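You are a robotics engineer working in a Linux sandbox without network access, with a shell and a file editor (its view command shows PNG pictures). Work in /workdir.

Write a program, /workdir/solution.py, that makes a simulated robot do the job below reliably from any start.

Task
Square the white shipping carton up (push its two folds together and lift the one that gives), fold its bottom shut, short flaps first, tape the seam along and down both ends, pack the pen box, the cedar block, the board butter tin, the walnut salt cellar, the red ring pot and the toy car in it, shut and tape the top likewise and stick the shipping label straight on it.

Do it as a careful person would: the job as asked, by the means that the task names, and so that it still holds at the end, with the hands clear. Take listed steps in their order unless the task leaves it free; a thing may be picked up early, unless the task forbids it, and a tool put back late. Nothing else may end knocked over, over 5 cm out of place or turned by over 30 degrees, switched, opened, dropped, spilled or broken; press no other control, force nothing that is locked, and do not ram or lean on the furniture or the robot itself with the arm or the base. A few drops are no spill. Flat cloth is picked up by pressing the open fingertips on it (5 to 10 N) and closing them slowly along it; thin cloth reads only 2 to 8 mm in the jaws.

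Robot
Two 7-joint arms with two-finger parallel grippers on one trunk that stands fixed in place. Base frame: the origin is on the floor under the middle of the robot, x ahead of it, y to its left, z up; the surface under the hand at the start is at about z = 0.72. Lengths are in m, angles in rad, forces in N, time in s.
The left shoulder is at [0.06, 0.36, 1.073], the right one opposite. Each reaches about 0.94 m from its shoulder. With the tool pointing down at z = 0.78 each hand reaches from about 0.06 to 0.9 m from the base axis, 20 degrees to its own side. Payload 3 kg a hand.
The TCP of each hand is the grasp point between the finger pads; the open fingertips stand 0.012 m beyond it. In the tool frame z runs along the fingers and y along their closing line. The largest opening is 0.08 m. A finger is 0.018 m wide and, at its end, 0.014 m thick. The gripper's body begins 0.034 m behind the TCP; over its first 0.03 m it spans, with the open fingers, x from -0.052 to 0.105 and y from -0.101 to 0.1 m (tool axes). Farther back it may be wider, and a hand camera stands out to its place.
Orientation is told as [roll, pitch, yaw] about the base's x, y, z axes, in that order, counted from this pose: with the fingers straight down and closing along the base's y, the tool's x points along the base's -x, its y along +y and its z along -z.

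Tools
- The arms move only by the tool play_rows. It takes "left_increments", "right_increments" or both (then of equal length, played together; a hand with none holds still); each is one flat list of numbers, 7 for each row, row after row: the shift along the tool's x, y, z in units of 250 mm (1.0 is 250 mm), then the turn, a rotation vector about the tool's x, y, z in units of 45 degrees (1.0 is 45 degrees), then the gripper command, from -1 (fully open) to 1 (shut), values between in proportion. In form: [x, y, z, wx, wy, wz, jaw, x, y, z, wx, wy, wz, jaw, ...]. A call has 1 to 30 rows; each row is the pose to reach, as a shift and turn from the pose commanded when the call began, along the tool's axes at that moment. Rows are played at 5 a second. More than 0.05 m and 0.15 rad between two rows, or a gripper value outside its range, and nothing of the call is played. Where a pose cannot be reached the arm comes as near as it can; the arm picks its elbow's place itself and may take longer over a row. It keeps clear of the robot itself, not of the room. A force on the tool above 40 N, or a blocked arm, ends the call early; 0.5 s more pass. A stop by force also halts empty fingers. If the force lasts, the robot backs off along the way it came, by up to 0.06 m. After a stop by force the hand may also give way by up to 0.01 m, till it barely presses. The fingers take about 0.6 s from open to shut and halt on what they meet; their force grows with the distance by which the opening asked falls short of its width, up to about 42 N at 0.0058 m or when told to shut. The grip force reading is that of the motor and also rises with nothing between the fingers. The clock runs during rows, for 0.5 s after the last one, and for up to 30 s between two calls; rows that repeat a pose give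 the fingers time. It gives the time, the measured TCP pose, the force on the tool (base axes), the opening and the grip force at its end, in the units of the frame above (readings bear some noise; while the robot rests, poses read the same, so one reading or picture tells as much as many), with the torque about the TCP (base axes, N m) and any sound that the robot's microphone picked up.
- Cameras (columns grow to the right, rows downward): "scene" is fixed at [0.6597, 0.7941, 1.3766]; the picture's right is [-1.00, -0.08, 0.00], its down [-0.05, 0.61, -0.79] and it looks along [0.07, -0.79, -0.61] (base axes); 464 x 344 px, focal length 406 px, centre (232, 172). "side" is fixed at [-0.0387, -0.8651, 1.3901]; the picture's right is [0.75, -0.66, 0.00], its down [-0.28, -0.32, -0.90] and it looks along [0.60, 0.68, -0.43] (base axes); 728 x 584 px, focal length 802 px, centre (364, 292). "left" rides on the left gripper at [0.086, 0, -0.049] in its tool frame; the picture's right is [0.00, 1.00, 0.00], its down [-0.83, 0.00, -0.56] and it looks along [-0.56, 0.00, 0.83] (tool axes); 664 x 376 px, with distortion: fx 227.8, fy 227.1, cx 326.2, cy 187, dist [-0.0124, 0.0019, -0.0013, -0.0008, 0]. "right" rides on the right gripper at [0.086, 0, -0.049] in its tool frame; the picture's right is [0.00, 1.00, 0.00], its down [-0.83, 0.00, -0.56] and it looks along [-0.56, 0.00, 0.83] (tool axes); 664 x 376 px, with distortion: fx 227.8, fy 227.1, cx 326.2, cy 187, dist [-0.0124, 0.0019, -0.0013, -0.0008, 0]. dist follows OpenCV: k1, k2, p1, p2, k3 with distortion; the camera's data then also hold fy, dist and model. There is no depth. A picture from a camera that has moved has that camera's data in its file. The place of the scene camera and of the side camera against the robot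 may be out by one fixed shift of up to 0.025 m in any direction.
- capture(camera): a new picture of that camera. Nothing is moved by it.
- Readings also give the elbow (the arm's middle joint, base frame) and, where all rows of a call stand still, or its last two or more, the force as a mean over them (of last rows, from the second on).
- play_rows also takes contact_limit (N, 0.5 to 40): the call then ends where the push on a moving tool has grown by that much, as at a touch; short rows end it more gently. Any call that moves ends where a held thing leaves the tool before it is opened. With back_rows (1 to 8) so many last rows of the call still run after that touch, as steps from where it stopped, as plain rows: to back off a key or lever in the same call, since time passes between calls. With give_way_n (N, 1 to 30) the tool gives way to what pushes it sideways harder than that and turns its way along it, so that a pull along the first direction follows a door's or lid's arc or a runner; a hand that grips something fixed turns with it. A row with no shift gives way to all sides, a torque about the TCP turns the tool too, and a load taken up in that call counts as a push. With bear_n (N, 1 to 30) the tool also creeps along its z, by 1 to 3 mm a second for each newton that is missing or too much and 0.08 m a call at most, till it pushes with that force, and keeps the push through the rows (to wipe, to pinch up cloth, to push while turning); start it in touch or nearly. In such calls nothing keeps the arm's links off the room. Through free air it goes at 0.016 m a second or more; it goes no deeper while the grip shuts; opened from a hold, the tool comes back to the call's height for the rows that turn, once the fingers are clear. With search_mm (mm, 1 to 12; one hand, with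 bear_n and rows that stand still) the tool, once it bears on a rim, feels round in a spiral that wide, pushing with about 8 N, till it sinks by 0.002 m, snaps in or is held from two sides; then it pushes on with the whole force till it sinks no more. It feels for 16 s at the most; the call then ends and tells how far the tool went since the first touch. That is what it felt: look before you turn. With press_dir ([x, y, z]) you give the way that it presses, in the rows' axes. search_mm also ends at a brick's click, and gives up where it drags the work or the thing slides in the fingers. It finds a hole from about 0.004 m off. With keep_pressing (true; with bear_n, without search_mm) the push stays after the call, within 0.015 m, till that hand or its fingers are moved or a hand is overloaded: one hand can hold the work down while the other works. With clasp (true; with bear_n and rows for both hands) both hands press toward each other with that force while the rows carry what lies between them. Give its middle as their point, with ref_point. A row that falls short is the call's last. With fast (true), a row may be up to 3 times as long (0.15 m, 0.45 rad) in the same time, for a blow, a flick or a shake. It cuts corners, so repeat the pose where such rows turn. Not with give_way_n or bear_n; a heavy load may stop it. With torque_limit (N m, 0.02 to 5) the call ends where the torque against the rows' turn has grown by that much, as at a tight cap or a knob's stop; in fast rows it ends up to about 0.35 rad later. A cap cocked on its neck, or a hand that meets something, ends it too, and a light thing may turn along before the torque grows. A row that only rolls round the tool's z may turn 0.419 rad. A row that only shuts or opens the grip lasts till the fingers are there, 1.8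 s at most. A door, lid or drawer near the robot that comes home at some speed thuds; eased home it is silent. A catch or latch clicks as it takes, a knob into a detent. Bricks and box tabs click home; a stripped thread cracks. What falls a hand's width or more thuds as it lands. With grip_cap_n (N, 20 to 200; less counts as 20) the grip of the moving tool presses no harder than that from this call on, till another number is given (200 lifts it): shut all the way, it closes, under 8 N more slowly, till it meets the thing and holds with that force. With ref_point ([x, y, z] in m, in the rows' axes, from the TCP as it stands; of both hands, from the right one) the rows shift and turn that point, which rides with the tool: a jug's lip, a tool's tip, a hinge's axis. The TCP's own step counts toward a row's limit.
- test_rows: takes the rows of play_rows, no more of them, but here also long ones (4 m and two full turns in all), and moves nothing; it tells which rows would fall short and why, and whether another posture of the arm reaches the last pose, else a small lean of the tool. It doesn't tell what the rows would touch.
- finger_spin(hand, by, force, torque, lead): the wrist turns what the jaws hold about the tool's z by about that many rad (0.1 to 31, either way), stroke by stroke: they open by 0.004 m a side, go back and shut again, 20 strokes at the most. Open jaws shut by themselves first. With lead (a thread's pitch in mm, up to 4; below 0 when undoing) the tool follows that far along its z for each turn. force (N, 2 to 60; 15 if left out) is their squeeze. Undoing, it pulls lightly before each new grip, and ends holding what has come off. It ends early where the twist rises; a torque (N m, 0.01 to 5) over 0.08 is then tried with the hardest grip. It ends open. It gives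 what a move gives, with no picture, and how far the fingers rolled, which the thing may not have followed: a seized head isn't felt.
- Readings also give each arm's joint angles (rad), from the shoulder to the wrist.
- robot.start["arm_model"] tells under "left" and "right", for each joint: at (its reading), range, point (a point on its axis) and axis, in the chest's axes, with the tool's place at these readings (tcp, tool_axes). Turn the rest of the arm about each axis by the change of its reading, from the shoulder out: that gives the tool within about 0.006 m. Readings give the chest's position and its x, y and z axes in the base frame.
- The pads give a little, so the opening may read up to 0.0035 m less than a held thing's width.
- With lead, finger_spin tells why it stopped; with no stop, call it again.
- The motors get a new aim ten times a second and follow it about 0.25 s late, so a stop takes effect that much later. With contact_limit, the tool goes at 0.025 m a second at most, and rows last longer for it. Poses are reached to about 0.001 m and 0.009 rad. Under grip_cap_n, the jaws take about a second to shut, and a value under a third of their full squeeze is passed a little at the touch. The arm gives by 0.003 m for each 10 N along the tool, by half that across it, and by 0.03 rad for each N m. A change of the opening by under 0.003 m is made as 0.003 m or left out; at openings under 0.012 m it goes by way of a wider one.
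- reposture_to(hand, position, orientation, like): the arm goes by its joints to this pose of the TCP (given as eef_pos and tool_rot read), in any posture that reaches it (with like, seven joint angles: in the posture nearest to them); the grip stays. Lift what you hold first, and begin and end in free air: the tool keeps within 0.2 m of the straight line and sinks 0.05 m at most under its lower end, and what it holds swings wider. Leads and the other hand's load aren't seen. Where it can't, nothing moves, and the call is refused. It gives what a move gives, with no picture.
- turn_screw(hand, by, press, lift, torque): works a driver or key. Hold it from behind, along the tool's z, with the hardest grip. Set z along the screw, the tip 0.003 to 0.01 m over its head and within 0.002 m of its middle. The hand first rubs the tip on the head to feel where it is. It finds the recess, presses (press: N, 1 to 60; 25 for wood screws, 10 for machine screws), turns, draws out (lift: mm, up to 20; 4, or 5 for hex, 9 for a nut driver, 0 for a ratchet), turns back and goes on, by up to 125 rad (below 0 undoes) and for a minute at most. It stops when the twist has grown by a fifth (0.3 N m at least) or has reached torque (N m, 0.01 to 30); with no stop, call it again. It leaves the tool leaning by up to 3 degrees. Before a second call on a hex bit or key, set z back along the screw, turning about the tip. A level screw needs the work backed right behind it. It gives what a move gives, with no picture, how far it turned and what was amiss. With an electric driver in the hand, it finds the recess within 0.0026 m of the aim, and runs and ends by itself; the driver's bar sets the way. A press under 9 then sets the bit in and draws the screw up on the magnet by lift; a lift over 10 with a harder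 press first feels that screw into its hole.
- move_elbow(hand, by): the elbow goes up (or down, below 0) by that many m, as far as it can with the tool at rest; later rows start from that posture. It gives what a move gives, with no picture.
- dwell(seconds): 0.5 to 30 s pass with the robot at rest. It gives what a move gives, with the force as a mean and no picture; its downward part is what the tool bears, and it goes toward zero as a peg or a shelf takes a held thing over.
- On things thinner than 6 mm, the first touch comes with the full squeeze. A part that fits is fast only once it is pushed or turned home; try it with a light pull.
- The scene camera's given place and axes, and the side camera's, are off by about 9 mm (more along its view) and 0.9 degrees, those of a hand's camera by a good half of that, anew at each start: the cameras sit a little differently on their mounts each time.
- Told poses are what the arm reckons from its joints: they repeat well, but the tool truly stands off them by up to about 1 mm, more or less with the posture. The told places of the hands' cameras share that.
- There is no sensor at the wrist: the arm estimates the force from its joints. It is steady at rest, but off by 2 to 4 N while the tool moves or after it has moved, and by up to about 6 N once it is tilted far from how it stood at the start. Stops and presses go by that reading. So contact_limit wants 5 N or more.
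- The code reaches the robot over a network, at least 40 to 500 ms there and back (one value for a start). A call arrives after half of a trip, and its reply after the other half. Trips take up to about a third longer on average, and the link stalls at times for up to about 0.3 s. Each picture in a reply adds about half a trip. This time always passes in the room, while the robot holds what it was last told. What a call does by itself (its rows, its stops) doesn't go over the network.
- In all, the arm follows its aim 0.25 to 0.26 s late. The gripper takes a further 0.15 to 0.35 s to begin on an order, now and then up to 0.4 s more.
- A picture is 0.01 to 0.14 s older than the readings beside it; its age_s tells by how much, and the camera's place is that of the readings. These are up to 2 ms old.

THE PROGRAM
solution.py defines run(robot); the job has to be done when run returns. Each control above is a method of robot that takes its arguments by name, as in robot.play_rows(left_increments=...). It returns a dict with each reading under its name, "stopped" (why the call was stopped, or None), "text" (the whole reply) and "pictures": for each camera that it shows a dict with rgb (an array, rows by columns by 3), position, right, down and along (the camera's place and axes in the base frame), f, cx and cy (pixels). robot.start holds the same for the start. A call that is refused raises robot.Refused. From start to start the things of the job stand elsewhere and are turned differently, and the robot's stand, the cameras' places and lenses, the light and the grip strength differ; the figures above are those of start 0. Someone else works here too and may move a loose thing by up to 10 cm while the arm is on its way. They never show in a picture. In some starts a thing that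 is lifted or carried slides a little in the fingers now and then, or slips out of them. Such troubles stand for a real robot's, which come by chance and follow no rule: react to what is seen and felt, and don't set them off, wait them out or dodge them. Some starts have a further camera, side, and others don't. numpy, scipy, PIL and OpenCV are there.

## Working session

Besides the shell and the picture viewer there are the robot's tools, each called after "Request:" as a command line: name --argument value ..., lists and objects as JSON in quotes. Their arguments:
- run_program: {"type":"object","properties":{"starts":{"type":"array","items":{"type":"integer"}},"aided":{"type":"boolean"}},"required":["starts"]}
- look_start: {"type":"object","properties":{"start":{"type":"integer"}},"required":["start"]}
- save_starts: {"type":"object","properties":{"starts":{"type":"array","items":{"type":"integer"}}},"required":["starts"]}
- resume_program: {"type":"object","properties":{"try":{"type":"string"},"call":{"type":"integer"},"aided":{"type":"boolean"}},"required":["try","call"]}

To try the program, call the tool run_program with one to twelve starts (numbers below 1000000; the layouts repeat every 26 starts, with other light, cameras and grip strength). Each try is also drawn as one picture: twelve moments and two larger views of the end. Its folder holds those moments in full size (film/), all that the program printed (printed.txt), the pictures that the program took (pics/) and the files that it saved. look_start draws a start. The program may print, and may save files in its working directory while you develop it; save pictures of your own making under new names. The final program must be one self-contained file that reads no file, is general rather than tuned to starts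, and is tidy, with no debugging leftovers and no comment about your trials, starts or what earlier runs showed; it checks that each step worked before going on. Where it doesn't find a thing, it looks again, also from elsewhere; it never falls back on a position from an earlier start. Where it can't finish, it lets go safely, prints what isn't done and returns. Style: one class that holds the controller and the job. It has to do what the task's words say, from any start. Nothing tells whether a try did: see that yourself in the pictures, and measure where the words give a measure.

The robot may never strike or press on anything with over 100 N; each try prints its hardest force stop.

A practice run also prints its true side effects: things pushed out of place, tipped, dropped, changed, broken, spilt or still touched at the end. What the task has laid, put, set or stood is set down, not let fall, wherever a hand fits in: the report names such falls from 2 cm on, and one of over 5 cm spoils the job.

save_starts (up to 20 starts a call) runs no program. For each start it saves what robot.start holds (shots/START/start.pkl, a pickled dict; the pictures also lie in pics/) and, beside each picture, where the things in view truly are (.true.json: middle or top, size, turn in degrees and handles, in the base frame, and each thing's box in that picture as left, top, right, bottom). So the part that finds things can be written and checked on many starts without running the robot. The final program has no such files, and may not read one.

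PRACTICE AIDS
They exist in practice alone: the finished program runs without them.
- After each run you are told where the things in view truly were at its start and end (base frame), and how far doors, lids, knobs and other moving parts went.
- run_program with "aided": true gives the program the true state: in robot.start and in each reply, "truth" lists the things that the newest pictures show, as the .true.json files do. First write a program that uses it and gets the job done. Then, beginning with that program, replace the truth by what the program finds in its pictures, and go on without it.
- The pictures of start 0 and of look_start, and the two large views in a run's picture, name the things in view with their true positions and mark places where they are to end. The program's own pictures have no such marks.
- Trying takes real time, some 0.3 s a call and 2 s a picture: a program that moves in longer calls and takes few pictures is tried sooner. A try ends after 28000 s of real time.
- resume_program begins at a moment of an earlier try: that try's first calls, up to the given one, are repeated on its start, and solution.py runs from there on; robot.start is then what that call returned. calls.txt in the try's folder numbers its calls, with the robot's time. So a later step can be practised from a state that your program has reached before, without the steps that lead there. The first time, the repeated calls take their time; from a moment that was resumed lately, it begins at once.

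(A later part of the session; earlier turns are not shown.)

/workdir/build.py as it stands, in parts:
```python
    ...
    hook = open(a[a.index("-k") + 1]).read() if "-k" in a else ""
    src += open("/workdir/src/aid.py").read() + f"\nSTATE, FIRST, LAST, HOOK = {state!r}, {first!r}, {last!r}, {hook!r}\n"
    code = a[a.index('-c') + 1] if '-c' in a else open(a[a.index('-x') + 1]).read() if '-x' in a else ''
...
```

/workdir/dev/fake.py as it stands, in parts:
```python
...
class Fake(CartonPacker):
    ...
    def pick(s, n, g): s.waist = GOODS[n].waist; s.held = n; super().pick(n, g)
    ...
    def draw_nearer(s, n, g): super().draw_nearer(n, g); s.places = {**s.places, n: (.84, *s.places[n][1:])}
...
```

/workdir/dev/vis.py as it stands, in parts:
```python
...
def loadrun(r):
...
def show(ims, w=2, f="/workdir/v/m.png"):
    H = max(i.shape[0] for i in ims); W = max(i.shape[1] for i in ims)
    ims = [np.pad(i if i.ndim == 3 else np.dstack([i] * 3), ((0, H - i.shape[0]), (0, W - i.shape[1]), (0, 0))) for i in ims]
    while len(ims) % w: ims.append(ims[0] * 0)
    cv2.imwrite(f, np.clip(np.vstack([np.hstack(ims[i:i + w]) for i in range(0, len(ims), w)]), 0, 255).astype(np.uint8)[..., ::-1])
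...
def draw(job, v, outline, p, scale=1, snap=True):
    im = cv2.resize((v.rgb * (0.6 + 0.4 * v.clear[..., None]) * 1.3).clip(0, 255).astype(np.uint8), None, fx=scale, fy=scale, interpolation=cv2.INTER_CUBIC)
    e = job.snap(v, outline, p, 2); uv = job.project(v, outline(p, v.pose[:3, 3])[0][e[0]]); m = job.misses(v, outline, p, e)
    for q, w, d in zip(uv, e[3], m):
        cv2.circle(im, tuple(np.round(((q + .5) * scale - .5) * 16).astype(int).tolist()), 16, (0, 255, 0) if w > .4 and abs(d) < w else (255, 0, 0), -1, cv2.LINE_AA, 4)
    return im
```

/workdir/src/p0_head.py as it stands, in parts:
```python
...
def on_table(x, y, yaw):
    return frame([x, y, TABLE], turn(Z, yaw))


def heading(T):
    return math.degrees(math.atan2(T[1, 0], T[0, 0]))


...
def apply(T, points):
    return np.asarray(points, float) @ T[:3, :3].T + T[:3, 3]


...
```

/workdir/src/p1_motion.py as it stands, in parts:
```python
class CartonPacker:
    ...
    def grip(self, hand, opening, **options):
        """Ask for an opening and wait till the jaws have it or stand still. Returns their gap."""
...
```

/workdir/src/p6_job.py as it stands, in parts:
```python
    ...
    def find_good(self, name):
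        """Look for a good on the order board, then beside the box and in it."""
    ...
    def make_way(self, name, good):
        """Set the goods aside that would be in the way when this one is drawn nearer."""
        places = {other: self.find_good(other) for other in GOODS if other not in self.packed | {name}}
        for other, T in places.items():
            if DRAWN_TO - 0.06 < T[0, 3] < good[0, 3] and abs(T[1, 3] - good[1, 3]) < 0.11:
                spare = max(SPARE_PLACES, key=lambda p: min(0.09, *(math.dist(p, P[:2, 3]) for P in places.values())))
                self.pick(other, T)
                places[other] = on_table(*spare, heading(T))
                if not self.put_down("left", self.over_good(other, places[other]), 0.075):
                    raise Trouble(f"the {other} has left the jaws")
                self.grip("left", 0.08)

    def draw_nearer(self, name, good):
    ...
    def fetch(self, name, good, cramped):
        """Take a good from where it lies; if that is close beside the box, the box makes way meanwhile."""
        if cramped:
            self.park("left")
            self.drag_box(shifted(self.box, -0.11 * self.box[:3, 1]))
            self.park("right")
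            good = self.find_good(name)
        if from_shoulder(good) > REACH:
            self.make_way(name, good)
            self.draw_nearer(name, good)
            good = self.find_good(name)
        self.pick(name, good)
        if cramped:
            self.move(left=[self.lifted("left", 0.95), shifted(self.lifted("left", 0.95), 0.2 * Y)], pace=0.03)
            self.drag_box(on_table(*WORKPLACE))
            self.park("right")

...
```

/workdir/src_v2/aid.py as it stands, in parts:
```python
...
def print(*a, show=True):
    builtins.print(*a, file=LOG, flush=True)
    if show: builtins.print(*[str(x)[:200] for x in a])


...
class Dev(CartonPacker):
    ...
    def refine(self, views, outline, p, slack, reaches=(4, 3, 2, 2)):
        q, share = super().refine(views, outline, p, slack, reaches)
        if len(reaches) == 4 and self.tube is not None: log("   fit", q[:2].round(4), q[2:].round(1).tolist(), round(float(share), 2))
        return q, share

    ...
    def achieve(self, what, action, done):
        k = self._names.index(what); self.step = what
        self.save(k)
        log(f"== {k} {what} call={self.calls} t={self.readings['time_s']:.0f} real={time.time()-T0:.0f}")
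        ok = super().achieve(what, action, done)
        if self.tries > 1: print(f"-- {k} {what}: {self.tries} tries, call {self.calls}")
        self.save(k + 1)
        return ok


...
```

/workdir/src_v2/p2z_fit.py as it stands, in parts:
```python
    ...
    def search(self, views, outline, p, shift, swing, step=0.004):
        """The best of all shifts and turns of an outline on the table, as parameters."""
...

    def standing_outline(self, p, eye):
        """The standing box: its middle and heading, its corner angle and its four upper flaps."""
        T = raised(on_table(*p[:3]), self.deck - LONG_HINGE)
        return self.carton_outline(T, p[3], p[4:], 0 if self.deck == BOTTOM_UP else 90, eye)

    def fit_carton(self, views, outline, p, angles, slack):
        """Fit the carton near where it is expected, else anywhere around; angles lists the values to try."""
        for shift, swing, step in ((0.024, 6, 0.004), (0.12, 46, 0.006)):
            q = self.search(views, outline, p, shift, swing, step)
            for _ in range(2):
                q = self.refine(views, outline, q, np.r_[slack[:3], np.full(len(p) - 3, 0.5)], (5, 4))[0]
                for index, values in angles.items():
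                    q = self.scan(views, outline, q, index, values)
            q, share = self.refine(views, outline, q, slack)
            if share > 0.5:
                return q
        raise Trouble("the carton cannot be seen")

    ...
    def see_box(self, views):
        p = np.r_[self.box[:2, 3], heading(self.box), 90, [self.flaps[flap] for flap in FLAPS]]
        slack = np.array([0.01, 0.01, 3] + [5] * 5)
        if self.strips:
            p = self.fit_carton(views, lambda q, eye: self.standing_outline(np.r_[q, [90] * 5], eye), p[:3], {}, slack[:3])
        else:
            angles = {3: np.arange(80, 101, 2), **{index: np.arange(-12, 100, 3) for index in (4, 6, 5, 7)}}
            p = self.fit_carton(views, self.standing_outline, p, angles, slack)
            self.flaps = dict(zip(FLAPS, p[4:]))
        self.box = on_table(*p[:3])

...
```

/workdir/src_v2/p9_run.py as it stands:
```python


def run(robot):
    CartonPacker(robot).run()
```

```bash
cd /workdir && python3 - <<'E'
def sub(f, a, b):
    s=open(f).read(); assert s.count(a)==1,(f,a,s.count(a)); open(f,'w').write(s.replace(a,b))
p='src/p6_job.py'
sub(p,'''                self.pick(other, T)
''','''                self.pick(other, self.find_good(other))
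''')
sub(p,'''                self.grip("left", 0.08)
''','')
sub(p,'''            self.draw_nearer(name, good)
''','''            self.draw_nearer(name, self.find_good(name))
''')
E
cd dev && python3 fake.py 2>&1 | sed -n '/pack the pen/,/first short/p' | cut -c1-200
python3 - <<'E'
from vis import *
job,out=loadrun("064_start7")
vs=[o for o in out if o['step']=='tape the top' or o['step']=='tape the bottom']
print([(o['call'],o['step'],o['where'][-2:]) for o in vs if 'find_carton' in ' '.join(o['where'])])
ims=[]
for o in vs:
    if 'find_carton' not in ' '.join(o['where']): continue
    job.deck=o['state']['deck']; job.box=o['state']['box']
    f=lambda q,eye: job.standing_outline(np.r_[q,[90]*5],eye)
    p=np.r_[job.box[:2,3],heading(job.box)]
    p=job.fit_carton([o['view']],f,p,{},np.array([.01,.01,3]))
    im=draw(job,o['view'],f,p,2)
    ims.append(im[130:650,360:960])
show(ims,2)
E
```

```text
== pack the pen box
aside board butter tin [0.69972097 0.38600974 0.745     ]
aside walnut salt cellar [0.79527903 0.39399026 0.75      ]
== pack the cedar block
== pack the board butter tin
== pack the walnut salt cellar
== pack the red ring pot
== pack the toy car
== fold the top's first short flap
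[(187, 'tape the bottom', ['look:349', 'capture:1360']), (188, 'tape the bottom', ['look:349', 'capture:1360']), (509, 'tape the top', ['look:349', 'capture:1360']), (510, 'tape the top', ['look:349', 'capture:1360'])]Traceback (most recent call last):
  File "<stdin>", line 11, in <module>
  File "job", line 541, in fit_carton
Trouble: the carton cannot be seen
```

View /workdir/v/m.png

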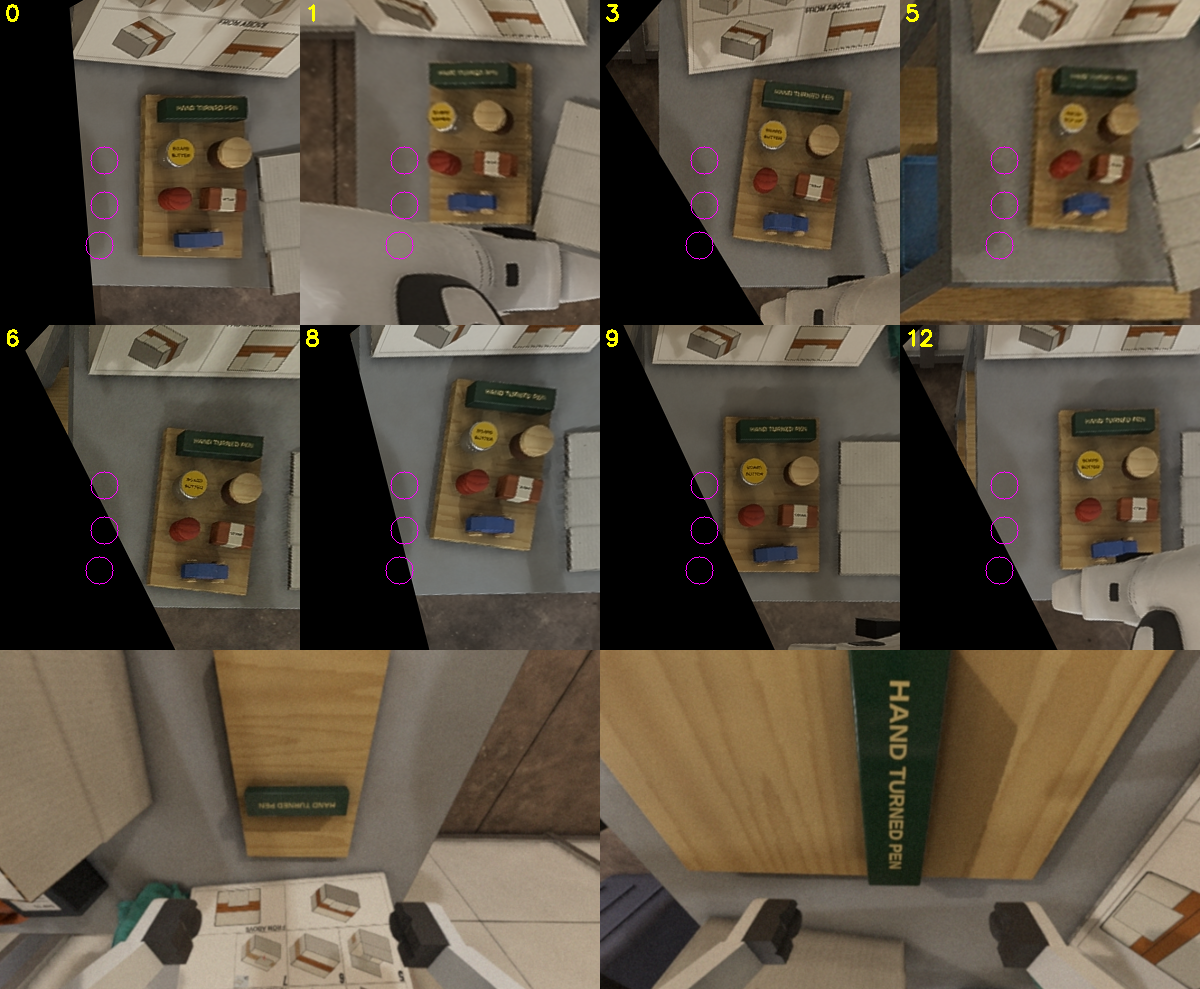

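```bash
cd /workdir/dev && cat > shut.py <<'E'
from vis import *
import sys
ims=[]
for r in sys.argv[1:]:
  job,out=loadrun(r)
  vs=[o for o in out if o['state']['strips'] and 'find_carton' in ' '.join(o['where'])]
  for a,b in zip(vs[::2],vs[1::2]):
    job.deck=a['state']['deck']; job.box=a['state']['box']
    f=lambda q,eye: job.standing_outline(np.r_[q,[90]*5],eye)
    p=np.r_[job.box[:2,3],heading(job.box)]
    views=[a['view'],b['view']]
    p=job.search(views,f,p,.024,6); p,share=job.refine(views,f,p,np.array([.01,.01,3]))
    print(r,a['call'],p,round(share,2))
    for v in views: ims.append(draw(job,v,f,p,2)[130:650,360:960])
show(ims[:4],2)
E
python3 shut.py 064_start7
```

```text
064_start7 187 [ 0.6749 -0.0825 -9.5156] 0.62
064_start7 509 [  0.6759  -0.0786 -11.4308] 0.61
064_start7 530 [0.6714 0.0004 4.1608] 0.6
064_start7 574 [0.6704 0.0009 4.5547] 0.74
```

View /workdir/v/m.png

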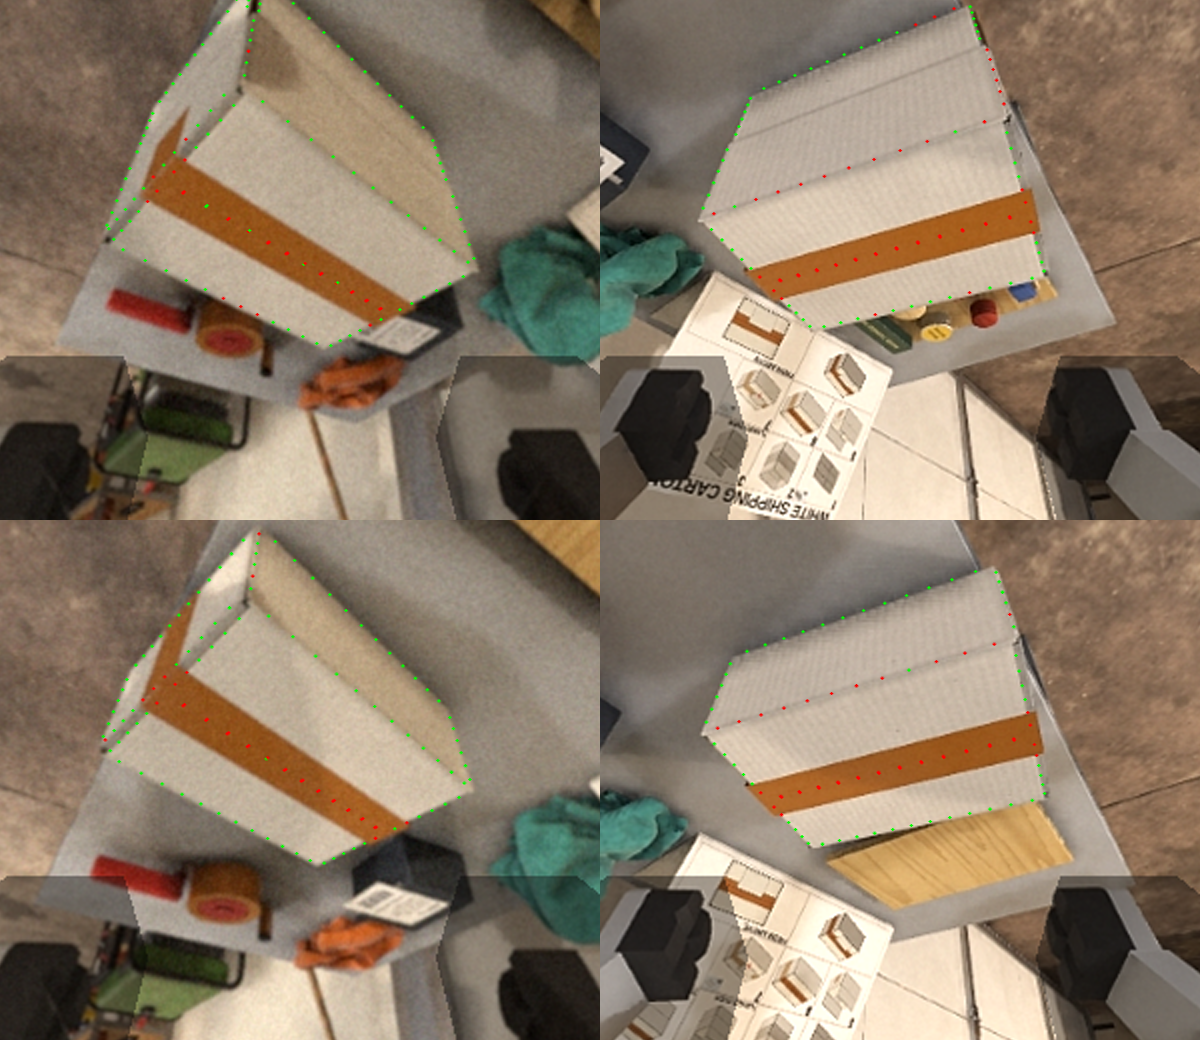

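```bash
cd /workdir && python3 - <<'E'
def sub(f, a, b):
    s=open(f).read(); assert s.count(a)==1,(f,a,s.count(a)); open(f,'w').write(s.replace(a,b))
import glob
f=[x for x in glob.glob('src/p2*.py') if 'def standing_outline' in open(x).read()][0]
sub(f,'''    def fit_carton(self''','''    def taped_outline(self, p, eye):
        """The shut box, whose seam the tape hides: its middle and heading."""
        points, along, inward, visible = self.standing_outline(np.r_[p, [90] * 5], eye)
        return points, along, inward, visible & (np.abs(apply(np.linalg.inv(on_table(*p)), points)[:, 1]) > 0.025)

    def fit_carton(self''')
sub(f,"lambda q, eye: self.standing_outline(np.r_[q, [90] * 5], eye), p[:3]","self.taped_outline, p[:3]")
sub('dev/shut.py',"f=lambda q,eye: job.standing_outline(np.r_[q,[90]*5],eye)","f=job.taped_outline")
# shorter dev printing
s=open('src/aid.py').read()
s=s.replace('''if self.tries > 1: print(''','''if self.tries > 1 + (k == 22): print(''')
open('src/aid.py','w').write(s)
E
cd dev && python3 shut.py 064_start7 064_start0 064_start4; cd .. && python3 build.py
```

```text
064_start7 187 [ 0.6749 -0.0826 -9.5477] 0.76
064_start7 509 [  0.6759  -0.0785 -11.4793] 0.87
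064_start7 530 [0.6713 0.0005 4.1128] 0.84
064_start7 574 [0.6701 0.0005 4.5736] 0.84
064_start0 186 [ 0.6789 -0.0833 -9.5117] 0.83
064_start0 535 [  0.6753  -0.0826 -10.1485] 0.83
064_start0 556 [ 0.67   -0.0002  3.923 ] 0.91
064_start0 600 [0.6681 0.0002 5.1996] 0.91
064_start4 240 [  0.6715  -0.0772 -10.7829] 0.86
064_start4 563 [  0.6736  -0.0815 -11.1507] 0.92
064_start4 584 [0.6702 0.0002 4.0204] 0.91
064_start4 628 [0.6691 0.0003 4.4967] 0.91
```

Request:
run_program --starts '[1,5,8,3,6]' --aided true

```text
start 1: the program ran to its end; ended at 973 s after 568 calls; force stops 1, the hardest at 40 N; side effects: none; picture: runs/065_start1/film.png
truly, at the start (base frame, m): white shipping carton middle [0.728, -0.021, 0.722], turned -104.0 degrees; pen box middle [0.925, 0.225, 0.747], turned -89.0 degrees; white shipping carton inside top [0.685, -0.01, 0.808], turned -104.0 degrees; cedar block middle [0.758, 0.182, 0.746], turned -93.0 degrees; board butter tin middle [0.843, 0.273, 0.748], turned -90.0 degrees; walnut salt cellar middle [0.843, 0.179, 0.753], turned -90.0 degrees; red ring pot middle [0.758, 0.276, 0.752], turned -90.0 degrees; toy car middle [0.683, 0.227, 0.752], turned -86.0 degrees; shipping label middle [0.926, -0.286, 0.795], turned -102.0 degrees; white shipping carton back bottom flap middle [0.596, -0.162, 0.732], turned to 0.0 degrees (shut 90.0, open 0.0); white shipping carton right bottom flap middle [0.591, -0.197, 0.725], turned to -0.0 degrees (shut 90.0, open 0.0); white shipping carton back wall middle [0.687, -0.185, 0.732], turned to 178.0 degrees (shut 90.0, open 0.0); white shipping carton front bottom flap middle [0.637, 0.002, 0.722], turned to 0.0 degrees (shut 90.0, open 0.0); white shipping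 carton right wall middle [0.678, -0.22, 0.725], turned to 2.0 degrees (shut 90.0, open 0.0); white shipping carton left bottom flap middle [0.65, 0.036, 0.729], turned to 0.0 degrees (shut 90.0, open 0.0); order board middle [0.803, 0.226, 0.727], turned -90.0 degrees
truly, at the end (base frame, m): white shipping carton middle [0.645, -0.165, 0.772], turned 170.0 degrees; pen box middle [0.588, -0.071, 0.739], turned -78.0 degrees; white shipping carton inside top [0.66, -0.08, 0.728], turned 170.0 degrees; cedar block middle [0.76, -0.061, 0.738], turned -92.0 degrees; board butter tin middle [0.712, -0.059, 0.74], turned -86.0 degrees; walnut salt cellar middle [0.605, 0.388, 0.738], turned -90.0 degrees; red ring pot middle [0.758, 0.277, 0.752], turned -91.0 degrees; toy car middle [0.687, 0.247, 0.752], turned -75.0 degrees; shipping label middle [0.926, -0.286, 0.795], turned -102.0 degrees; white shipping carton front top flap middle [0.645, -0.166, 0.866], turned to -0.4 degrees (shut 90.0, open 0.0); white shipping carton back top flap middle [0.676, 0.005, 0.866], turned to 0.6 degrees (shut 90.0, open 0.0); white shipping carton right top flap middle [0.54, -0.058, 0.862], turned to -0.1 degrees (shut 90.0, open 0.0); red tape gun middle [0.759, -0.481, 0.749], turned -8.0 degrees; white shipping carton back wall middle [0.676, 0.005, 0.772], turned to 90.2 degrees (shut 90.0, open 0.0); order board middle [0.803, 0.226, 0.727], turned -90.0 degrees; white shipping carton left top flap middle [0.781, -0.102, 0.862], turned to -0.7 degrees (shut 90.0, open 0.0)
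truly, parts that move: white shipping carton back bottom flap turns from 90 (shut) to 0 (open) degrees: 0 at the start, -0.3 to 90.3 on the way, 90.1 at the end; white shipping carton right bottom flap turns from 90 (shut) to 0 (open) degrees: -0 at the start, -0 to 123.9 on the way, 89.9 at the end; white shipping carton back wall turns from 90 (shut) to 0 (open) degrees: 178 at the start, 45 to 178 on the way, 90.2 at the end; white shipping carton front bottom flap turns from 90 (shut) to 0 (open) degrees: 0 at the start, -0.7 to 90.3 on the way, 90.1 at the end; white shipping carton right wall turns from 90 (shut) to 0 (open) degrees: 2 at the start, 2 to 135 on the way, 89.8 at the end; white shipping carton left bottom flap turns from 90 (shut) to 0 (open) degrees: 0 at the start, 0 to 122.1 on the way, 89.8 at the end; white shipping carton left wall turns from 90 (shut) to 0 (open) degrees: 2 at the start, 2 to 91.1 on the way, 89.8 at the end; white shipping carton right top flap turns from 90 (shut) to 0 (open) degrees: -0 at the start, -0.1 to -0 on the way, -0.1 at the end
While trying to pack the pen box: stopped in row 1 (left hand): the force on the tool changed by as much as was asked; the commanded pose now lies on the row's line, as far along as the tool got
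-- 10 pack the pen box: 2 tries, call 349
While trying to pack the walnut salt cellar: stopped in row 1 (left hand): the force on the tool changed by as much as was asked; the commanded pose now lies on the row's line, as far along as the too
While trying to pack the walnut salt cellar: the jaws missed the walnut salt cellar
While trying to pack the walnut salt cellar: stopped in row 1 (left hand): the force on the tool changed by as much as was asked; the commanded pose now lies on the row's line, as far along as the too
While trying to pack the walnut salt cellar: stopped in row 1 (left hand): the force on the tool changed by as much as was asked; the commanded pose now lies on the row's line, as far along as the too
While trying to pack the walnut salt cellar: the jaws missed the walnut salt cellar
-- 13 pack the walnut salt cellar: 5 tries, call 563
Not done: pack the walnut salt cellar; pack the red ring pot; pack the toy car; fold the top's first short flap; fold the top's other short flap; set the box right for taping; fold the top's first lon
== end call=568 t=973 real=1031

start 5: the program ran to its end; ended at 1566 s after 813 calls; force stops 0; side effects: none; picture: runs/065_start5/film.png
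truly, at the start (base frame, m): white shipping carton middle [0.683, -0.055, 0.722], turned -77.0 degrees; pen box middle [0.929, 0.218, 0.747], turned -93.0 degrees; white shipping carton inside top [0.639, -0.066, 0.808], turned -77.0 degrees; cedar block middle [0.759, 0.184, 0.746], turned -97.0 degrees; board butter tin middle [0.85, 0.271, 0.748], turned -94.0 degrees; walnut salt cellar middle [0.844, 0.177, 0.753], turned -94.0 degrees; red ring pot middle [0.765, 0.278, 0.752], turned -94.0 degrees; toy car middle [0.687, 0.233, 0.752], turned -90.0 degrees; shipping label middle [0.933, -0.254, 0.795], turned -111.0 degrees; white shipping carton back bottom flap middle [0.63, -0.242, 0.732], turned to 0.0 degrees (shut 90.0, open 0.0); white shipping carton front bottom flap middle [0.591, -0.077, 0.722], turned to 0.0 degrees (shut 90.0, open 0.0); white shipping carton back wall middle [0.721, -0.221, 0.732], turned to 178.0 degrees (shut 90.0, open 0.0); white shipping carton left bottom flap middle [0.587, -0.042, 0.729], turned to 0.0 degrees (shut 90.0, open 0.0); order board middle [0.807, 0.225, 0.727], turned -94.0 degrees; white shipping carton left wall middle [0.675, -0.021, 0.729], turned to 2.0 degrees (shut 90.0, open 0.0); white shipping carton back top flap middle [0.812, -0.2, 0.732], turned to 0.0 degrees (shut 90.0, open 0.0)
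truly, at the end (base frame, m): white shipping carton middle [0.678, -0.087, 0.772], turned -176.0 degrees; pen box middle [0.598, -0.011, 0.739], turned -64.0 degrees; white shipping carton inside top [0.671, 0.0, 0.728], turned -176.0 degrees; cedar block middle [0.76, 0.053, 0.738], turned -75.0 degrees; board butter tin middle [0.716, 0.034, 0.74], turned -91.0 degrees; walnut salt cellar middle [0.759, -0.026, 0.746], turned -95.0 degrees; red ring pot middle [0.683, -0.029, 0.741], turned -90.0 degrees; toy car middle [0.641, 0.033, 0.743], turned -87.0 degrees; shipping label middle [0.663, 0.04, 0.825], turned -85.0 degrees; white shipping carton back top flap middle [0.667, 0.043, 0.823], turned to 90.1 degrees (shut 90.0, open 0.0); white shipping carton back wall middle [0.664, 0.086, 0.772], turned to 90.3 degrees (shut 90.0, open 0.0); white shipping carton right top flap middle [0.592, -0.006, 0.819], turned to 89.9 degrees (shut 90.0, open 0.0); white shipping carton right wall middle [0.549, -0.01, 0.772], turned to 89.7 degrees (shut 90.0, open 0.0); red tape gun middle [0.78, -0.46, 0.749], turned 6.0 degrees; white shipping carton front top flap middle [0.674, -0.044, 0.823], turned to 90.1 degrees (shut 90.0, open 0.0); white shipping carton left top flap middle [0.749, 0.006, 0.819], turned to 89.9 degrees (shut 90.0, open 0.0)
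truly, parts that move: white shipping carton back bottom flap turns from 90 (shut) to 0 (open) degrees: 0 at the start, -0.2 to 90.3 on the way, 90 at the end; white shipping carton front bottom flap turns from 90 (shut) to 0 (open) degrees: 0 at the start, -2 to 90.2 on the way, 90 at the end; white shipping carton back wall turns from 90 (shut) to 0 (open) degrees: 178 at the start, 45 to 178 on the way, 90.3 at the end; white shipping carton left bottom flap turns from 90 (shut) to 0 (open) degrees: 0 at the start, 0 to 122.5 on the way, 89.7 at the end; white shipping carton left wall turns from 90 (shut) to 0 (open) degrees: 2 at the start, 2 to 90.8 on the way, 89.7 at the end; white shipping carton back top flap turns from 90 (shut) to 0 (open) degrees: 0 at the start, -0.2 to 90.3 on the way, 90.1 at the end; white shipping carton left top flap turns from 90 (shut) to 0 (open) degrees: 0 at the start, -1.3 to 122.5 on the way, 89.9 at the end; white shipping carton front top flap turns from 90 (shut) to 0 (open) degrees: 0 at the start, -0.3 to 90.3 on the way, 90.1 at the end
While trying to tape the bottom: stopped in row 5 (right hand): the held thing left the tool; the commanded pose is now the measured one
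-- 8 tape the bottom: 2 tries, call 226
HEARD 326 pack the pen box thud
While trying to pack the pen box: stopped in row 7 (left hand): the held thing left the tool; the commanded pose is now the measured one
-- 10 pack the pen box: 2 tries, call 400
While trying to pack the toy car: the jaws missed the toy car
-- 15 pack the toy car: 2 tries, call 572
While trying to tape the top: stopped in row 9 (right hand): the held thing left the tool; the commanded pose is now the measured one
-- 21 tape the top: 2 tries, call 751
The job is done.
== end call=813 t=1566 real=2032

start 8: the program ran to its end; ended at 868 s after 501 calls; force stops 0; side effects: wj cellar on the floor; picture: runs/065_start8/film.png
truly, at the start (base frame, m): white shipping carton middle [0.733, -0.043, 0.722], turned -88.0 degrees; pen box middle [0.924, 0.21, 0.747], turned -97.0 degrees; white shipping carton inside top [0.688, -0.045, 0.808], turned -88.0 degrees; cedar block middle [0.752, 0.191, 0.746], turned -101.0 degrees; board butter tin middle [0.849, 0.27, 0.748], turned -98.0 degrees; walnut salt cellar middle [0.836, 0.177, 0.753], turned -98.0 degrees; red ring pot middle [0.766, 0.284, 0.752], turned -98.0 degrees; toy car middle [0.684, 0.246, 0.752], turned -94.0 degrees; shipping label middle [0.94, -0.288, 0.795], turned -87.0 degrees; white shipping carton back bottom flap middle [0.644, -0.216, 0.732], turned to 0.0 degrees (shut 90.0, open 0.0); white shipping carton front bottom flap middle [0.639, -0.046, 0.722], turned to 0.0 degrees (shut 90.0, open 0.0); white shipping carton left bottom flap middle [0.642, -0.011, 0.729], turned to 0.0 degrees (shut 90.0, open 0.0); white shipping carton right bottom flap middle [0.649, -0.251, 0.725], turned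 to -0.0 degrees (shut 90.0, open 0.0); white shipping carton back wall middle [0.738, -0.213, 0.732], turned to 178.0 degrees (shut 90.0, open 0.0); white shipping carton left wall middle [0.731, -0.008, 0.729], turned to 2.0 degrees (shut 90.0, open 0.0); white shipping carton right wall middle [0.739, -0.249, 0.725], turned to 2.0 degrees (shut 90.0, open 0.0)
truly, at the end (base frame, m): white shipping carton middle [0.643, -0.161, 0.772], turned 170.0 degrees; pen box middle [0.584, -0.069, 0.739], turned -77.0 degrees; white shipping carton inside top [0.657, -0.075, 0.728], turned 170.0 degrees; cedar block middle [0.757, -0.054, 0.738], turned -92.0 degrees; board butter tin middle [0.707, -0.056, 0.74], turned -116.0 degrees; walnut salt cellar middle [-0.699, -0.271, 0.027], turned 73.0 degrees; red ring pot middle [0.765, 0.28, 0.752], turned -95.0 degrees; toy car middle [0.684, 0.247, 0.752], turned -95.0 degrees; shipping label middle [0.94, -0.288, 0.795], turned -87.0 degrees; white shipping carton front top flap middle [0.643, -0.16, 0.866], turned to 0.5 degrees (shut 90.0, open 0.0); white shipping carton back top flap middle [0.672, 0.01, 0.866], turned to 0.7 degrees (shut 90.0, open 0.0); white shipping carton right top flap middle [0.537, -0.054, 0.862], turned to 0.0 degrees (shut 90.0, open 0.0); white shipping carton back wall middle [0.672, 0.01, 0.772], turned to 90.2 degrees (shut 90.0, open 0.0); order board middle [0.803, 0.228, 0.727], turned -98.0 degrees; white shipping carton right wall middle [0.537, -0.054, 0.772], turned to 89.8 degrees (shut 90.0, open 0.0); white shipping carton left top flap middle [0.778, -0.096, 0.862], turned to -0.5 degrees (shut 90.0, open 0.0)
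truly, parts that move: white shipping carton back bottom flap turns from 90 (shut) to 0 (open) degrees: 0 at the start, -1.2 to 90.3 on the way, 90.1 at the end; white shipping carton front bottom flap turns from 90 (shut) to 0 (open) degrees: 0 at the start, -2.4 to 90.3 on the way, 90.1 at the end; white shipping carton left bottom flap turns from 90 (shut) to 0 (open) degrees: 0 at the start, -0.1 to 122.1 on the way, 89.9 at the end; white shipping carton right bottom flap turns from 90 (shut) to 0 (open) degrees: -0 at the start, -0 to 122.5 on the way, 89.9 at the end; white shipping carton back wall turns from 90 (shut) to 0 (open) degrees: 178 at the start, 45 to 178 on the way, 90.2 at the end; white shipping carton left wall turns from 90 (shut) to 0 (open) degrees: 2 at the start, 2 to 91.5 on the way, 89.8 at the end; white shipping carton right wall turns from 90 (shut) to 0 (open) degrees: 2 at the start, 2 to 135 on the way, 89.8 at the end; white shipping carton right top flap turns from 90 (shut) to 0 (open) degrees: -0 at the start, -0 to -0 on the way, 0 at the end
While trying to pack the walnut salt cellar: stopped in row 3 (left hand): the held thing left the tool; the commanded pose is now the measured one
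HEARD 418 pack the walnut salt cellar thud, thud
While trying to pack the walnut salt cellar: stopped in row 9 (left hand): the held thing left the tool; the commanded pose is now the measured one
HEARD 419 pack the walnut salt cellar thud
While trying to pack the walnut salt cellar: stopped in row 1 (left hand): the force on the tool changed by as much as was asked; the commanded pose now lies on the row's line, as far along as the too
While trying to pack the walnut salt cellar: stopped in row 1 (left hand): the force on the tool changed by as much as was asked; the commanded pose now lies on the row's line, as far along as the too
While trying to pack the walnut salt cellar: stopped in row 1 (left hand): the force on the tool changed by as much as was asked; the commanded pose now lies on the row's line, as far along as the too
-- 13 pack the walnut salt cellar: 5 tries, call 496
Not done: pack the walnut salt cellar; pack the red ring pot; pack the toy car; fold the top's first short flap; fold the top's other short flap; set the box right for taping; fold the top's first lon
== end call=501 t=868 real=934

start 3: the program ran to its end; ended at 1313 s after 625 calls; force stops 0; side effects: none; picture: runs/065_start3/film.png
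truly, at the start (base frame, m): white shipping carton middle [0.686, -0.066, 0.722], turned -79.0 degrees; pen box middle [0.908, 0.206, 0.747], turned -97.0 degrees; white shipping carton inside top [0.642, -0.074, 0.808], turned -79.0 degrees; cedar block middle [0.736, 0.185, 0.746], turned -101.0 degrees; board butter tin middle [0.833, 0.265, 0.748], turned -98.0 degrees; walnut salt cellar middle [0.82, 0.172, 0.753], turned -98.0 degrees; red ring pot middle [0.749, 0.278, 0.752], turned -98.0 degrees; toy car middle [0.668, 0.239, 0.752], turned -94.0 degrees; shipping label middle [0.952, -0.303, 0.795], turned -85.0 degrees; white shipping carton back bottom flap middle [0.625, -0.25, 0.732], turned to 0.0 degrees (shut 90.0, open 0.0); white shipping carton right bottom flap middle [0.635, -0.284, 0.725], turned to -0.0 degrees (shut 90.0, open 0.0); white shipping carton front bottom flap middle [0.594, -0.083, 0.722], turned to 0.0 degrees (shut 90.0, open 0.0); white shipping carton back wall middle [0.717, -0.233, 0.732], turned to 178.0 degrees (shut 90.0, open 0.0); white shipping carton left bottom flap middle [0.591, -0.048, 0.729], turned to 0.0 degrees (shut 90.0, open 0.0); white shipping carton right wall middle [0.724, -0.267, 0.725], turned to 2.0 degrees (shut 90.0, open 0.0); white shipping carton left wall middle [0.68, -0.031, 0.729], turned to 2.0 degrees (shut 90.0, open 0.0)
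truly, at the end (base frame, m): white shipping carton middle [0.678, -0.087, 0.772], turned -176.0 degrees; pen box middle [0.59, -0.014, 0.739], turned -72.0 degrees; white shipping carton inside top [0.672, -0.001, 0.728], turned -176.0 degrees; cedar block middle [0.767, 0.045, 0.738], turned -85.0 degrees; board butter tin middle [0.721, 0.028, 0.74], turned -100.0 degrees; walnut salt cellar middle [0.758, -0.026, 0.746], turned -95.0 degrees; red ring pot middle [0.684, -0.031, 0.741], turned -94.0 degrees; toy car middle [0.642, 0.027, 0.743], turned -86.0 degrees; shipping label middle [0.664, 0.041, 0.825], turned -86.0 degrees; white shipping carton back top flap middle [0.669, 0.043, 0.823], turned to 90.2 degrees (shut 90.0, open 0.0); white shipping carton back wall middle [0.666, 0.086, 0.772], turned to 90.1 degrees (shut 90.0, open 0.0); white shipping carton right top flap middle [0.593, -0.006, 0.819], turned to 89.9 degrees (shut 90.0, open 0.0); white shipping carton right wall middle [0.55, -0.009, 0.772], turned to 89.9 degrees (shut 90.0, open 0.0); red tape gun middle [0.759, -0.463, 0.749], turned 6.0 degrees; white shipping carton front top flap middle [0.675, -0.044, 0.823], turned to 90.1 degrees (shut 90.0, open 0.0); order board middle [0.787, 0.223, 0.727], turned -98.0 degrees
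truly, parts that move: white shipping carton back bottom flap turns from 90 (shut) to 0 (open) degrees: 0 at the start, -0.2 to 90.3 on the way, 90 at the end; white shipping carton right bottom flap turns from 90 (shut) to 0 (open) degrees: -0 at the start, -0 to 123.6 on the way, 89.7 at the end; white shipping carton front bottom flap turns from 90 (shut) to 0 (open) degrees: 0 at the start, -2.1 to 90.3 on the way, 90 at the end; white shipping carton back wall turns from 90 (shut) to 0 (open) degrees: 178 at the start, 45 to 178 on the way, 90.1 at the end; white shipping carton left bottom flap turns from 90 (shut) to 0 (open) degrees: 0 at the start, -0.2 to 123.2 on the way, 89.7 at the end; white shipping carton right wall turns from 90 (shut) to 0 (open) degrees: 2 at the start, 2 to 135 on the way, 89.9 at the end; white shipping carton left wall turns from 90 (shut) to 0 (open) degrees: 2 at the start, 2 to 90.9 on the way, 89.9 at the end; white shipping carton left top flap turns from 90 (shut) to 0 (open) degrees: 0 at the start, -1.1 to 121.8 on the way, 89.9 at the end
While trying to stick the label on: reposture_to was refused: it found no way there; nothing moved
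The job is done.
== end call=625 t=1313 real=1550

start 6: the program ran to its end; ended at 1330 s after 615 calls; force stops 0; side effects: none; picture: runs/065_start6/film.png
truly, at the start (base frame, m): white shipping carton middle [0.724, -0.068, 0.722], turned -90.0 degrees; pen box middle [0.86, 0.211, 0.747], turned -94.0 degrees; white shipping carton inside top [0.679, -0.068, 0.808], turned -90.0 degrees; cedar block middle [0.69, 0.183, 0.746], turned -98.0 degrees; board butter tin middle [0.783, 0.266, 0.748], turned -95.0 degrees; walnut salt cellar middle [0.774, 0.173, 0.753], turned -95.0 degrees; red ring pot middle [0.699, 0.276, 0.752], turned -95.0 degrees; toy car middle [0.619, 0.234, 0.752], turned -91.0 degrees; shipping label middle [0.927, -0.315, 0.795], turned -89.0 degrees; white shipping carton back bottom flap middle [0.629, -0.238, 0.732], turned to 0.0 degrees (shut 90.0, open 0.0); white shipping carton right bottom flap middle [0.633, -0.273, 0.725], turned to -0.0 degrees (shut 90.0, open 0.0); white shipping carton back wall middle [0.723, -0.238, 0.732], turned to 178.0 degrees (shut 90.0, open 0.0); order board middle [0.739, 0.222, 0.727], turned -95.0 degrees; white shipping carton right wall middle [0.723, -0.273, 0.725], turned to 2.0 degrees (shut 90.0, open 0.0); white shipping carton front bottom flap middle [0.63, -0.068, 0.722], turned to 0.0 degrees (shut 90.0, open 0.0); white shipping carton left bottom flap middle [0.634, -0.033, 0.729], turned to 0.0 degrees (shut 90.0, open 0.0)
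truly, at the end (base frame, m): white shipping carton middle [0.677, -0.086, 0.772], turned -175.0 degrees; pen box middle [0.585, -0.011, 0.739], turned -73.0 degrees; white shipping carton inside top [0.67, 0.0, 0.728], turned -175.0 degrees; cedar block middle [0.765, 0.045, 0.738], turned -85.0 degrees; board butter tin middle [0.718, 0.031, 0.74], turned -96.0 degrees; walnut salt cellar middle [0.761, -0.026, 0.746], turned -95.0 degrees; red ring pot middle [0.683, -0.029, 0.741], turned -92.0 degrees; toy car middle [0.639, 0.031, 0.743], turned -86.0 degrees; shipping label middle [0.66, 0.042, 0.825], turned -86.0 degrees; white shipping carton back top flap middle [0.666, 0.044, 0.823], turned to 90.2 degrees (shut 90.0, open 0.0); white shipping carton back wall middle [0.662, 0.087, 0.772], turned to 90.2 degrees (shut 90.0, open 0.0); white shipping carton right top flap middle [0.591, -0.006, 0.819], turned to 89.9 degrees (shut 90.0, open 0.0); order board middle [0.739, 0.222, 0.727], turned -95.0 degrees; white shipping carton right wall middle [0.548, -0.009, 0.772], turned to 89.8 degrees (shut 90.0, open 0.0); white shipping carton front top flap middle [0.673, -0.043, 0.823], turned to 90.1 degrees (shut 90.0, open 0.0); white shipping carton left top flap middle [0.748, 0.007, 0.819], turned to 89.9 degrees (shut 90.0, open 0.0)
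truly, parts that move: white shipping carton back bottom flap turns from 90 (shut) to 0 (open) degrees: 0 at the start, -0.4 to 90.3 on the way, 90 at the end; white shipping carton right bottom flap turns from 90 (shut) to 0 (open) degrees: -0 at the start, -0 to 123.6 on the way, 89.7 at the end; white shipping carton back wall turns from 90 (shut) to 0 (open) degrees: 178 at the start, 45 to 178 on the way, 90.2 at the end; white shipping carton right wall turns from 90 (shut) to 0 (open) degrees: 2 at the start, 2 to 135 on the way, 89.8 at the end; white shipping carton front bottom flap turns from 90 (shut) to 0 (open) degrees: 0 at the start, -1.4 to 90.3 on the way, 90 at the end; white shipping carton left bottom flap turns from 90 (shut) to 0 (open) degrees: 0 at the start, -0.2 to 122.3 on the way, 89.7 at the end; white shipping carton left wall turns from 90 (shut) to 0 (open) degrees: 2 at the start, 2 to 91.1 on the way, 89.8 at the end; white shipping carton right top flap turns from 90 (shut) to 0 (open) degrees: -0 at the start, -0.1 to 122 on the way, 89.9 at the end
The job is done.
== end call=615 t=1330 real=1630
```

```bash
cd /workdir; sed -n '/^== 10 /,/^== 11 /p' runs/065_start1/log.txt | grep -vE "sight:|look:|rise:|reset:|find_carton" | cut -c1-170 | head -70
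```

```text
== 10 pack the pen box call=213 t=434 real=541
[214 438s] pack:1185 | r [0.52,-0.4,1.06] e[0.4,-0.1,0.2] F[2,0,-1] g0.0800 
   spot pen box 0.9 [0.926  0.2238 0.735 ] -90.0 ([0.925, 0.225, 0.747], -89.0, 0)
   spot cedar block 0.77 [0.776  0.2057 0.735 ] -94.8 ([0.777, 0.206, 0.746], -93.0, 0)
   spot board butter tin 0.93 [0.8435 0.2732 0.735 ] -90.0 ([0.843, 0.273, 0.748], -90.0, 0)
   spot walnut salt cellar 0.76 [0.8435 0.1802 0.735 ] -90.0 ([0.843, 0.179, 0.753], -90.0, 0)
   spot red ring pot 0.96 [0.758  0.2762 0.735 ] -90.0 ([0.758, 0.276, 0.752], -90.0, 0)
   spot toy car 0.98 [0.6823 0.2267 0.735 ] -86.7 ([0.683, 0.227, 0.752], -86.0, 0)
   spot board butter tin 0.93 [0.8435 0.2732 0.735 ] -90.0 ([0.843, 0.273, 0.748], -90.0, 0)
[236 458s] home_in:701 | l [0.844,0.273,0.821] e[0.8,0.3,1.3] F[-2,0,2] g0.0787 
   spot board butter tin 1.0 [0.8428 0.2739 0.735 ] -90.0 ([0.843, 0.273, 0.748], -90.0, 0)
[239 460s] pick:1121 | l [0.843,0.27,0.796] e[-0.1,-0.3,0.5] F[-1,1,2] g0.0787 
[240 462s] pick:1122 | l [0.842,0.27,0.795] e[-0.2,-0.5,0.3] F[-1,2,2] g0.0698 
[241 464s] pick:1123 | l [0.842,0.27,0.76] e[-0.3,0.0,0.1] F[-1,0,2] g0.0698 
[242 466s] pick:1124 | l [0.842,0.27,0.76] e[-0.4,-0.1,0.2] F[-1,0,2] g0.0533 
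[243 467s] pick:1124 | l [0.842,0.27,0.76] e[-0.4,-0.1,0.2] F[-1,0,2] g0.0533 
[244 468s] pick:1128 | l [0.843,0.27,0.78] e[0.5,-0.3,-0.5] F[-1,1,-1] g0.0533 
[245 470s] pick:1129 | l [0.842,0.27,0.82] e[-0.5,-0.2,-0.3] F[0,2,-1] g0.0533 
[246 471s] put_down:312 | l [0.843,0.27,0.82] e[-0.0,-0.4,0.1] F[0,2,-2] g0.0533 
[247 474s] put_down:315 | l [0.701,0.386,0.765] e[0.7,-0.3,0.3] F[-1,1,1] g0.0533 
[248 475s] put_down:316 | l [0.7,0.386,0.746] e[0.5,0.0,1.5] F[-1,1,4] g0.0533 
[249 477s] put_down:317 | l [0.7,0.386,0.745] e[-0.1,-0.1,-0.3] F[-2,2,3] g0.0775 
[250 478s] put_down:319 | l [0.699,0.386,0.795] e[-0.6,0.2,-0.1] F[-1,1,0] g0.0775 
   spot walnut salt cellar 0.75 [0.8435 0.1803 0.735 ] -90.0 ([0.843, 0.179, 0.753], -90.0, 0)
[254 488s] home_in:701 | l [0.844,0.18,0.825] e[0.1,-0.4,0.2] F[-1,0,0] g0.0800 
   spot walnut salt cellar 0.93 [0.8427 0.1795 0.735 ] -90.0 ([0.843, 0.179, 0.753], -90.0, 0)
[257 490s] pick:1121 | l [0.842,0.183,0.8] e[-0.2,-0.5,0.2] F[0,1,1] g0.0800 
[258 492s] pick:1122 | l [0.842,0.183,0.8] e[-0.3,-0.5,0.3] F[-1,1,1] g0.0710 
[259 494s] pick:1123 | l [0.843,0.183,0.775] e[0.0,0.0,0.0] F[-2,1,2] g0.0710 
   STOP 259 stopped in row 1 (left hand): the force on the tool changed by as much as was asked; the commanded pose now lies on the row's line, as far along as th 
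While trying to pack the pen box: stopped in row 1 (left hand): the force on the tool changed by as much as was asked; the commanded pose now lies on the row's line, as f
[260 496s] let_go:326 | l [0.839,0.183,0.804] e[-0.9,-0.2,-0.9] F[-1,1,1] g0.0800 | r [0.52,-0.4,1.09] e[-0.3,-0.2,0.3] F[1,0,-2] g0.0800 
   fit [ 0.6698 -0.0789] [-11.4, 90.0, 0.5, -0.1, 1.5, 0.6] 0.88
   true [ 0.6705 -0.0785] -11 [0.7, 0.0, 0.6, -0.0] 
[270 511s] pack:1185 | r [0.52,-0.4,1.06] e[-0.5,-0.0,0.5] F[1,0,1] g0.0800 
   spot pen box 0.89 [0.9267 0.2245 0.735 ] -90.0 ([0.925, 0.225, 0.747], -89.0, 0)
   spot cedar block 0.77 [0.7722 0.2057 0.735 ] -92.5 ([0.772, 0.206, 0.746], -93.0, 0)
   spot board butter tin 1.0 [0.7063 0.3918 0.72  ] -130.0 ([0.706, 0.392, 0.733], -82.0, 0)
   spot walnut salt cellar 0.83 [0.8427 0.1795 0.735 ] -50.0 ([0.843, 0.179, 0.753], -90.0, 0)
   spot red ring pot 0.97 [0.758  0.2762 0.735 ] -50.0 ([0.758, 0.276, 0.752], -90.0, 0)
   spot toy car 0.99 [0.683  0.2267 0.735 ] -86.8 ([0.683, 0.227, 0.752], -86.0, 0)
   spot walnut salt cellar 0.82 [0.8428 0.1795 0.735 ] -50.0 ([0.843, 0.179, 0.753], -90.0, 0)
[292 530s] home_in:701 | l [0.843,0.18,0.825] e[0.1,0.2,0.0] F[-1,1,2] g0.0800 
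   spot walnut salt cellar 0.9 [0.8428 0.1795 0.735 ] -50.0 ([0.843, 0.179, 0.753], -90.0, 0)
[295 532s] pick:1121 | l [0.84,0.182,0.8] e[0.0,-0.4,0.3] F[-1,1,1] g0.0800 
[296 534s] pick:1122 | l [0.84,0.183,0.8] e[-0.1,0.3,0.2] F[-2,0,2] g0.0710 
[297 536s] pick:1123 | l [0.84,0.183,0.765] e[0.0,0.1,0.0] F[-1,1,2] g0.0710 
[298 538s] pick:1124 | l [0.84,0.183,0.765] e[0.1,0.3,0.1] F[-1,1,2] g0.0539 
[299 539s] pick:1124 | l [0.84,0.183,0.765] e[0.1,0.2,0.1] F[-1,1,2] g0.0539 
[300 540s] pick:1128 | l [0.84,0.183,0.785] e[-0.3,0.2,-0.1] F[0,1,-2] g0.0539 
[301 541s] pick:1129 | l [0.84,0.182,0.824] e[-0.1,-0.1,-0.5] F[-1,2,0] g0.0539 
[302 542s] put_down:312 | l [0.84,0.182,0.825] e[-0.2,-0.1,0.3] F[-1,1,0] g0.0539 
[303 546s] put_down:315 | l [0.603,0.393,0.77] e[0.1,0.3,0.4] F[-2,1,2] g0.0539 
[304 548s] put_down:316 | l [0.603,0.393,0.752] e[0.1,0.4,1.8] F[-1,1,6] g0.0539 
[305 550s] put_down:317 | l [0.603,0.393,0.752] e[0.1,0.3,1.8] F[0,1,2] g0.0778 
[306 551s] put_down:319 | l [0.602,0.393,0.8] e[-0.1,-0.3,-0.1] F[-2,1,1] g0.0778 
   spot pen box 0.9 [0.926  0.2245 0.735 ] -90.0 ([0.925, 0.225, 0.747], -89.0, 0)
[310 559s] home_in:701 | l [0.844,0.235,0.842] e[0.3,0.2,0.4] F[0,0,0] g0.0778 
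   spot pen box 0.87 [0.9237 0.223  0.735 ] -89.2 ([0.925, 0.225, 0.747], -89.0, 0)
[313 562s] draw_nearer:1109 | l [0.883,0.232,0.802] e[-0.1,-0.3,-0.3] F[-2,2,2] g0.0778 
[314 563s] draw_nearer:1110 | l [0.883,0.232,0.77] e[-0.3,-0.5,-0.1] F[-2,2,2] g0.0778 
[315 565s] draw_nearer:1111 | l [0.885,0.232,0.762] e[1.6,0.1,4.8] F[-5,2,9] g0.0778 
[316 569s] draw_nearer:1114 | l [0.805,0.232,0.767] e[2.4,1.1,4.6] F[3,2,8] g0.0784 
[317 570s] draw_nearer:1115 | l [0.801,0.231,0.862] e[-0.5,-0.3,-0.4] F[-1,1,0] g0.0778 
   spot pen box 0.84 [0.8427 0.2238 0.735 ] -89.0 ([0.844, 0.224, 0.747], -89.0, 0)
[321 579s] home_in:701 | l [0.843,0.224,0.822] e[0.5,-0.1,0.7] F[-1,1,0] g0.0778 
   spot pen box 0.87 [0.8434 0.223  0.735 ] -89.0 ([0.844, 0.224, 0.747], -89.0, 0)
[324 581s] pick:1121 | l [0.843,0.249,0.796] e[0.1,-0.1,-0.4] F[-1,2,0] g0.0778 
[325 584s] pick:1122 | l [0.843,0.249,0.796] e[0.4,0.2,-0.1] F[-2,2,0] g0.0555 
[326 586s] pick:1123 | l [0.843,0.25,0.761] e[-0.4,0.4,-0.1] F[-2,0,1] g0.0555 
```

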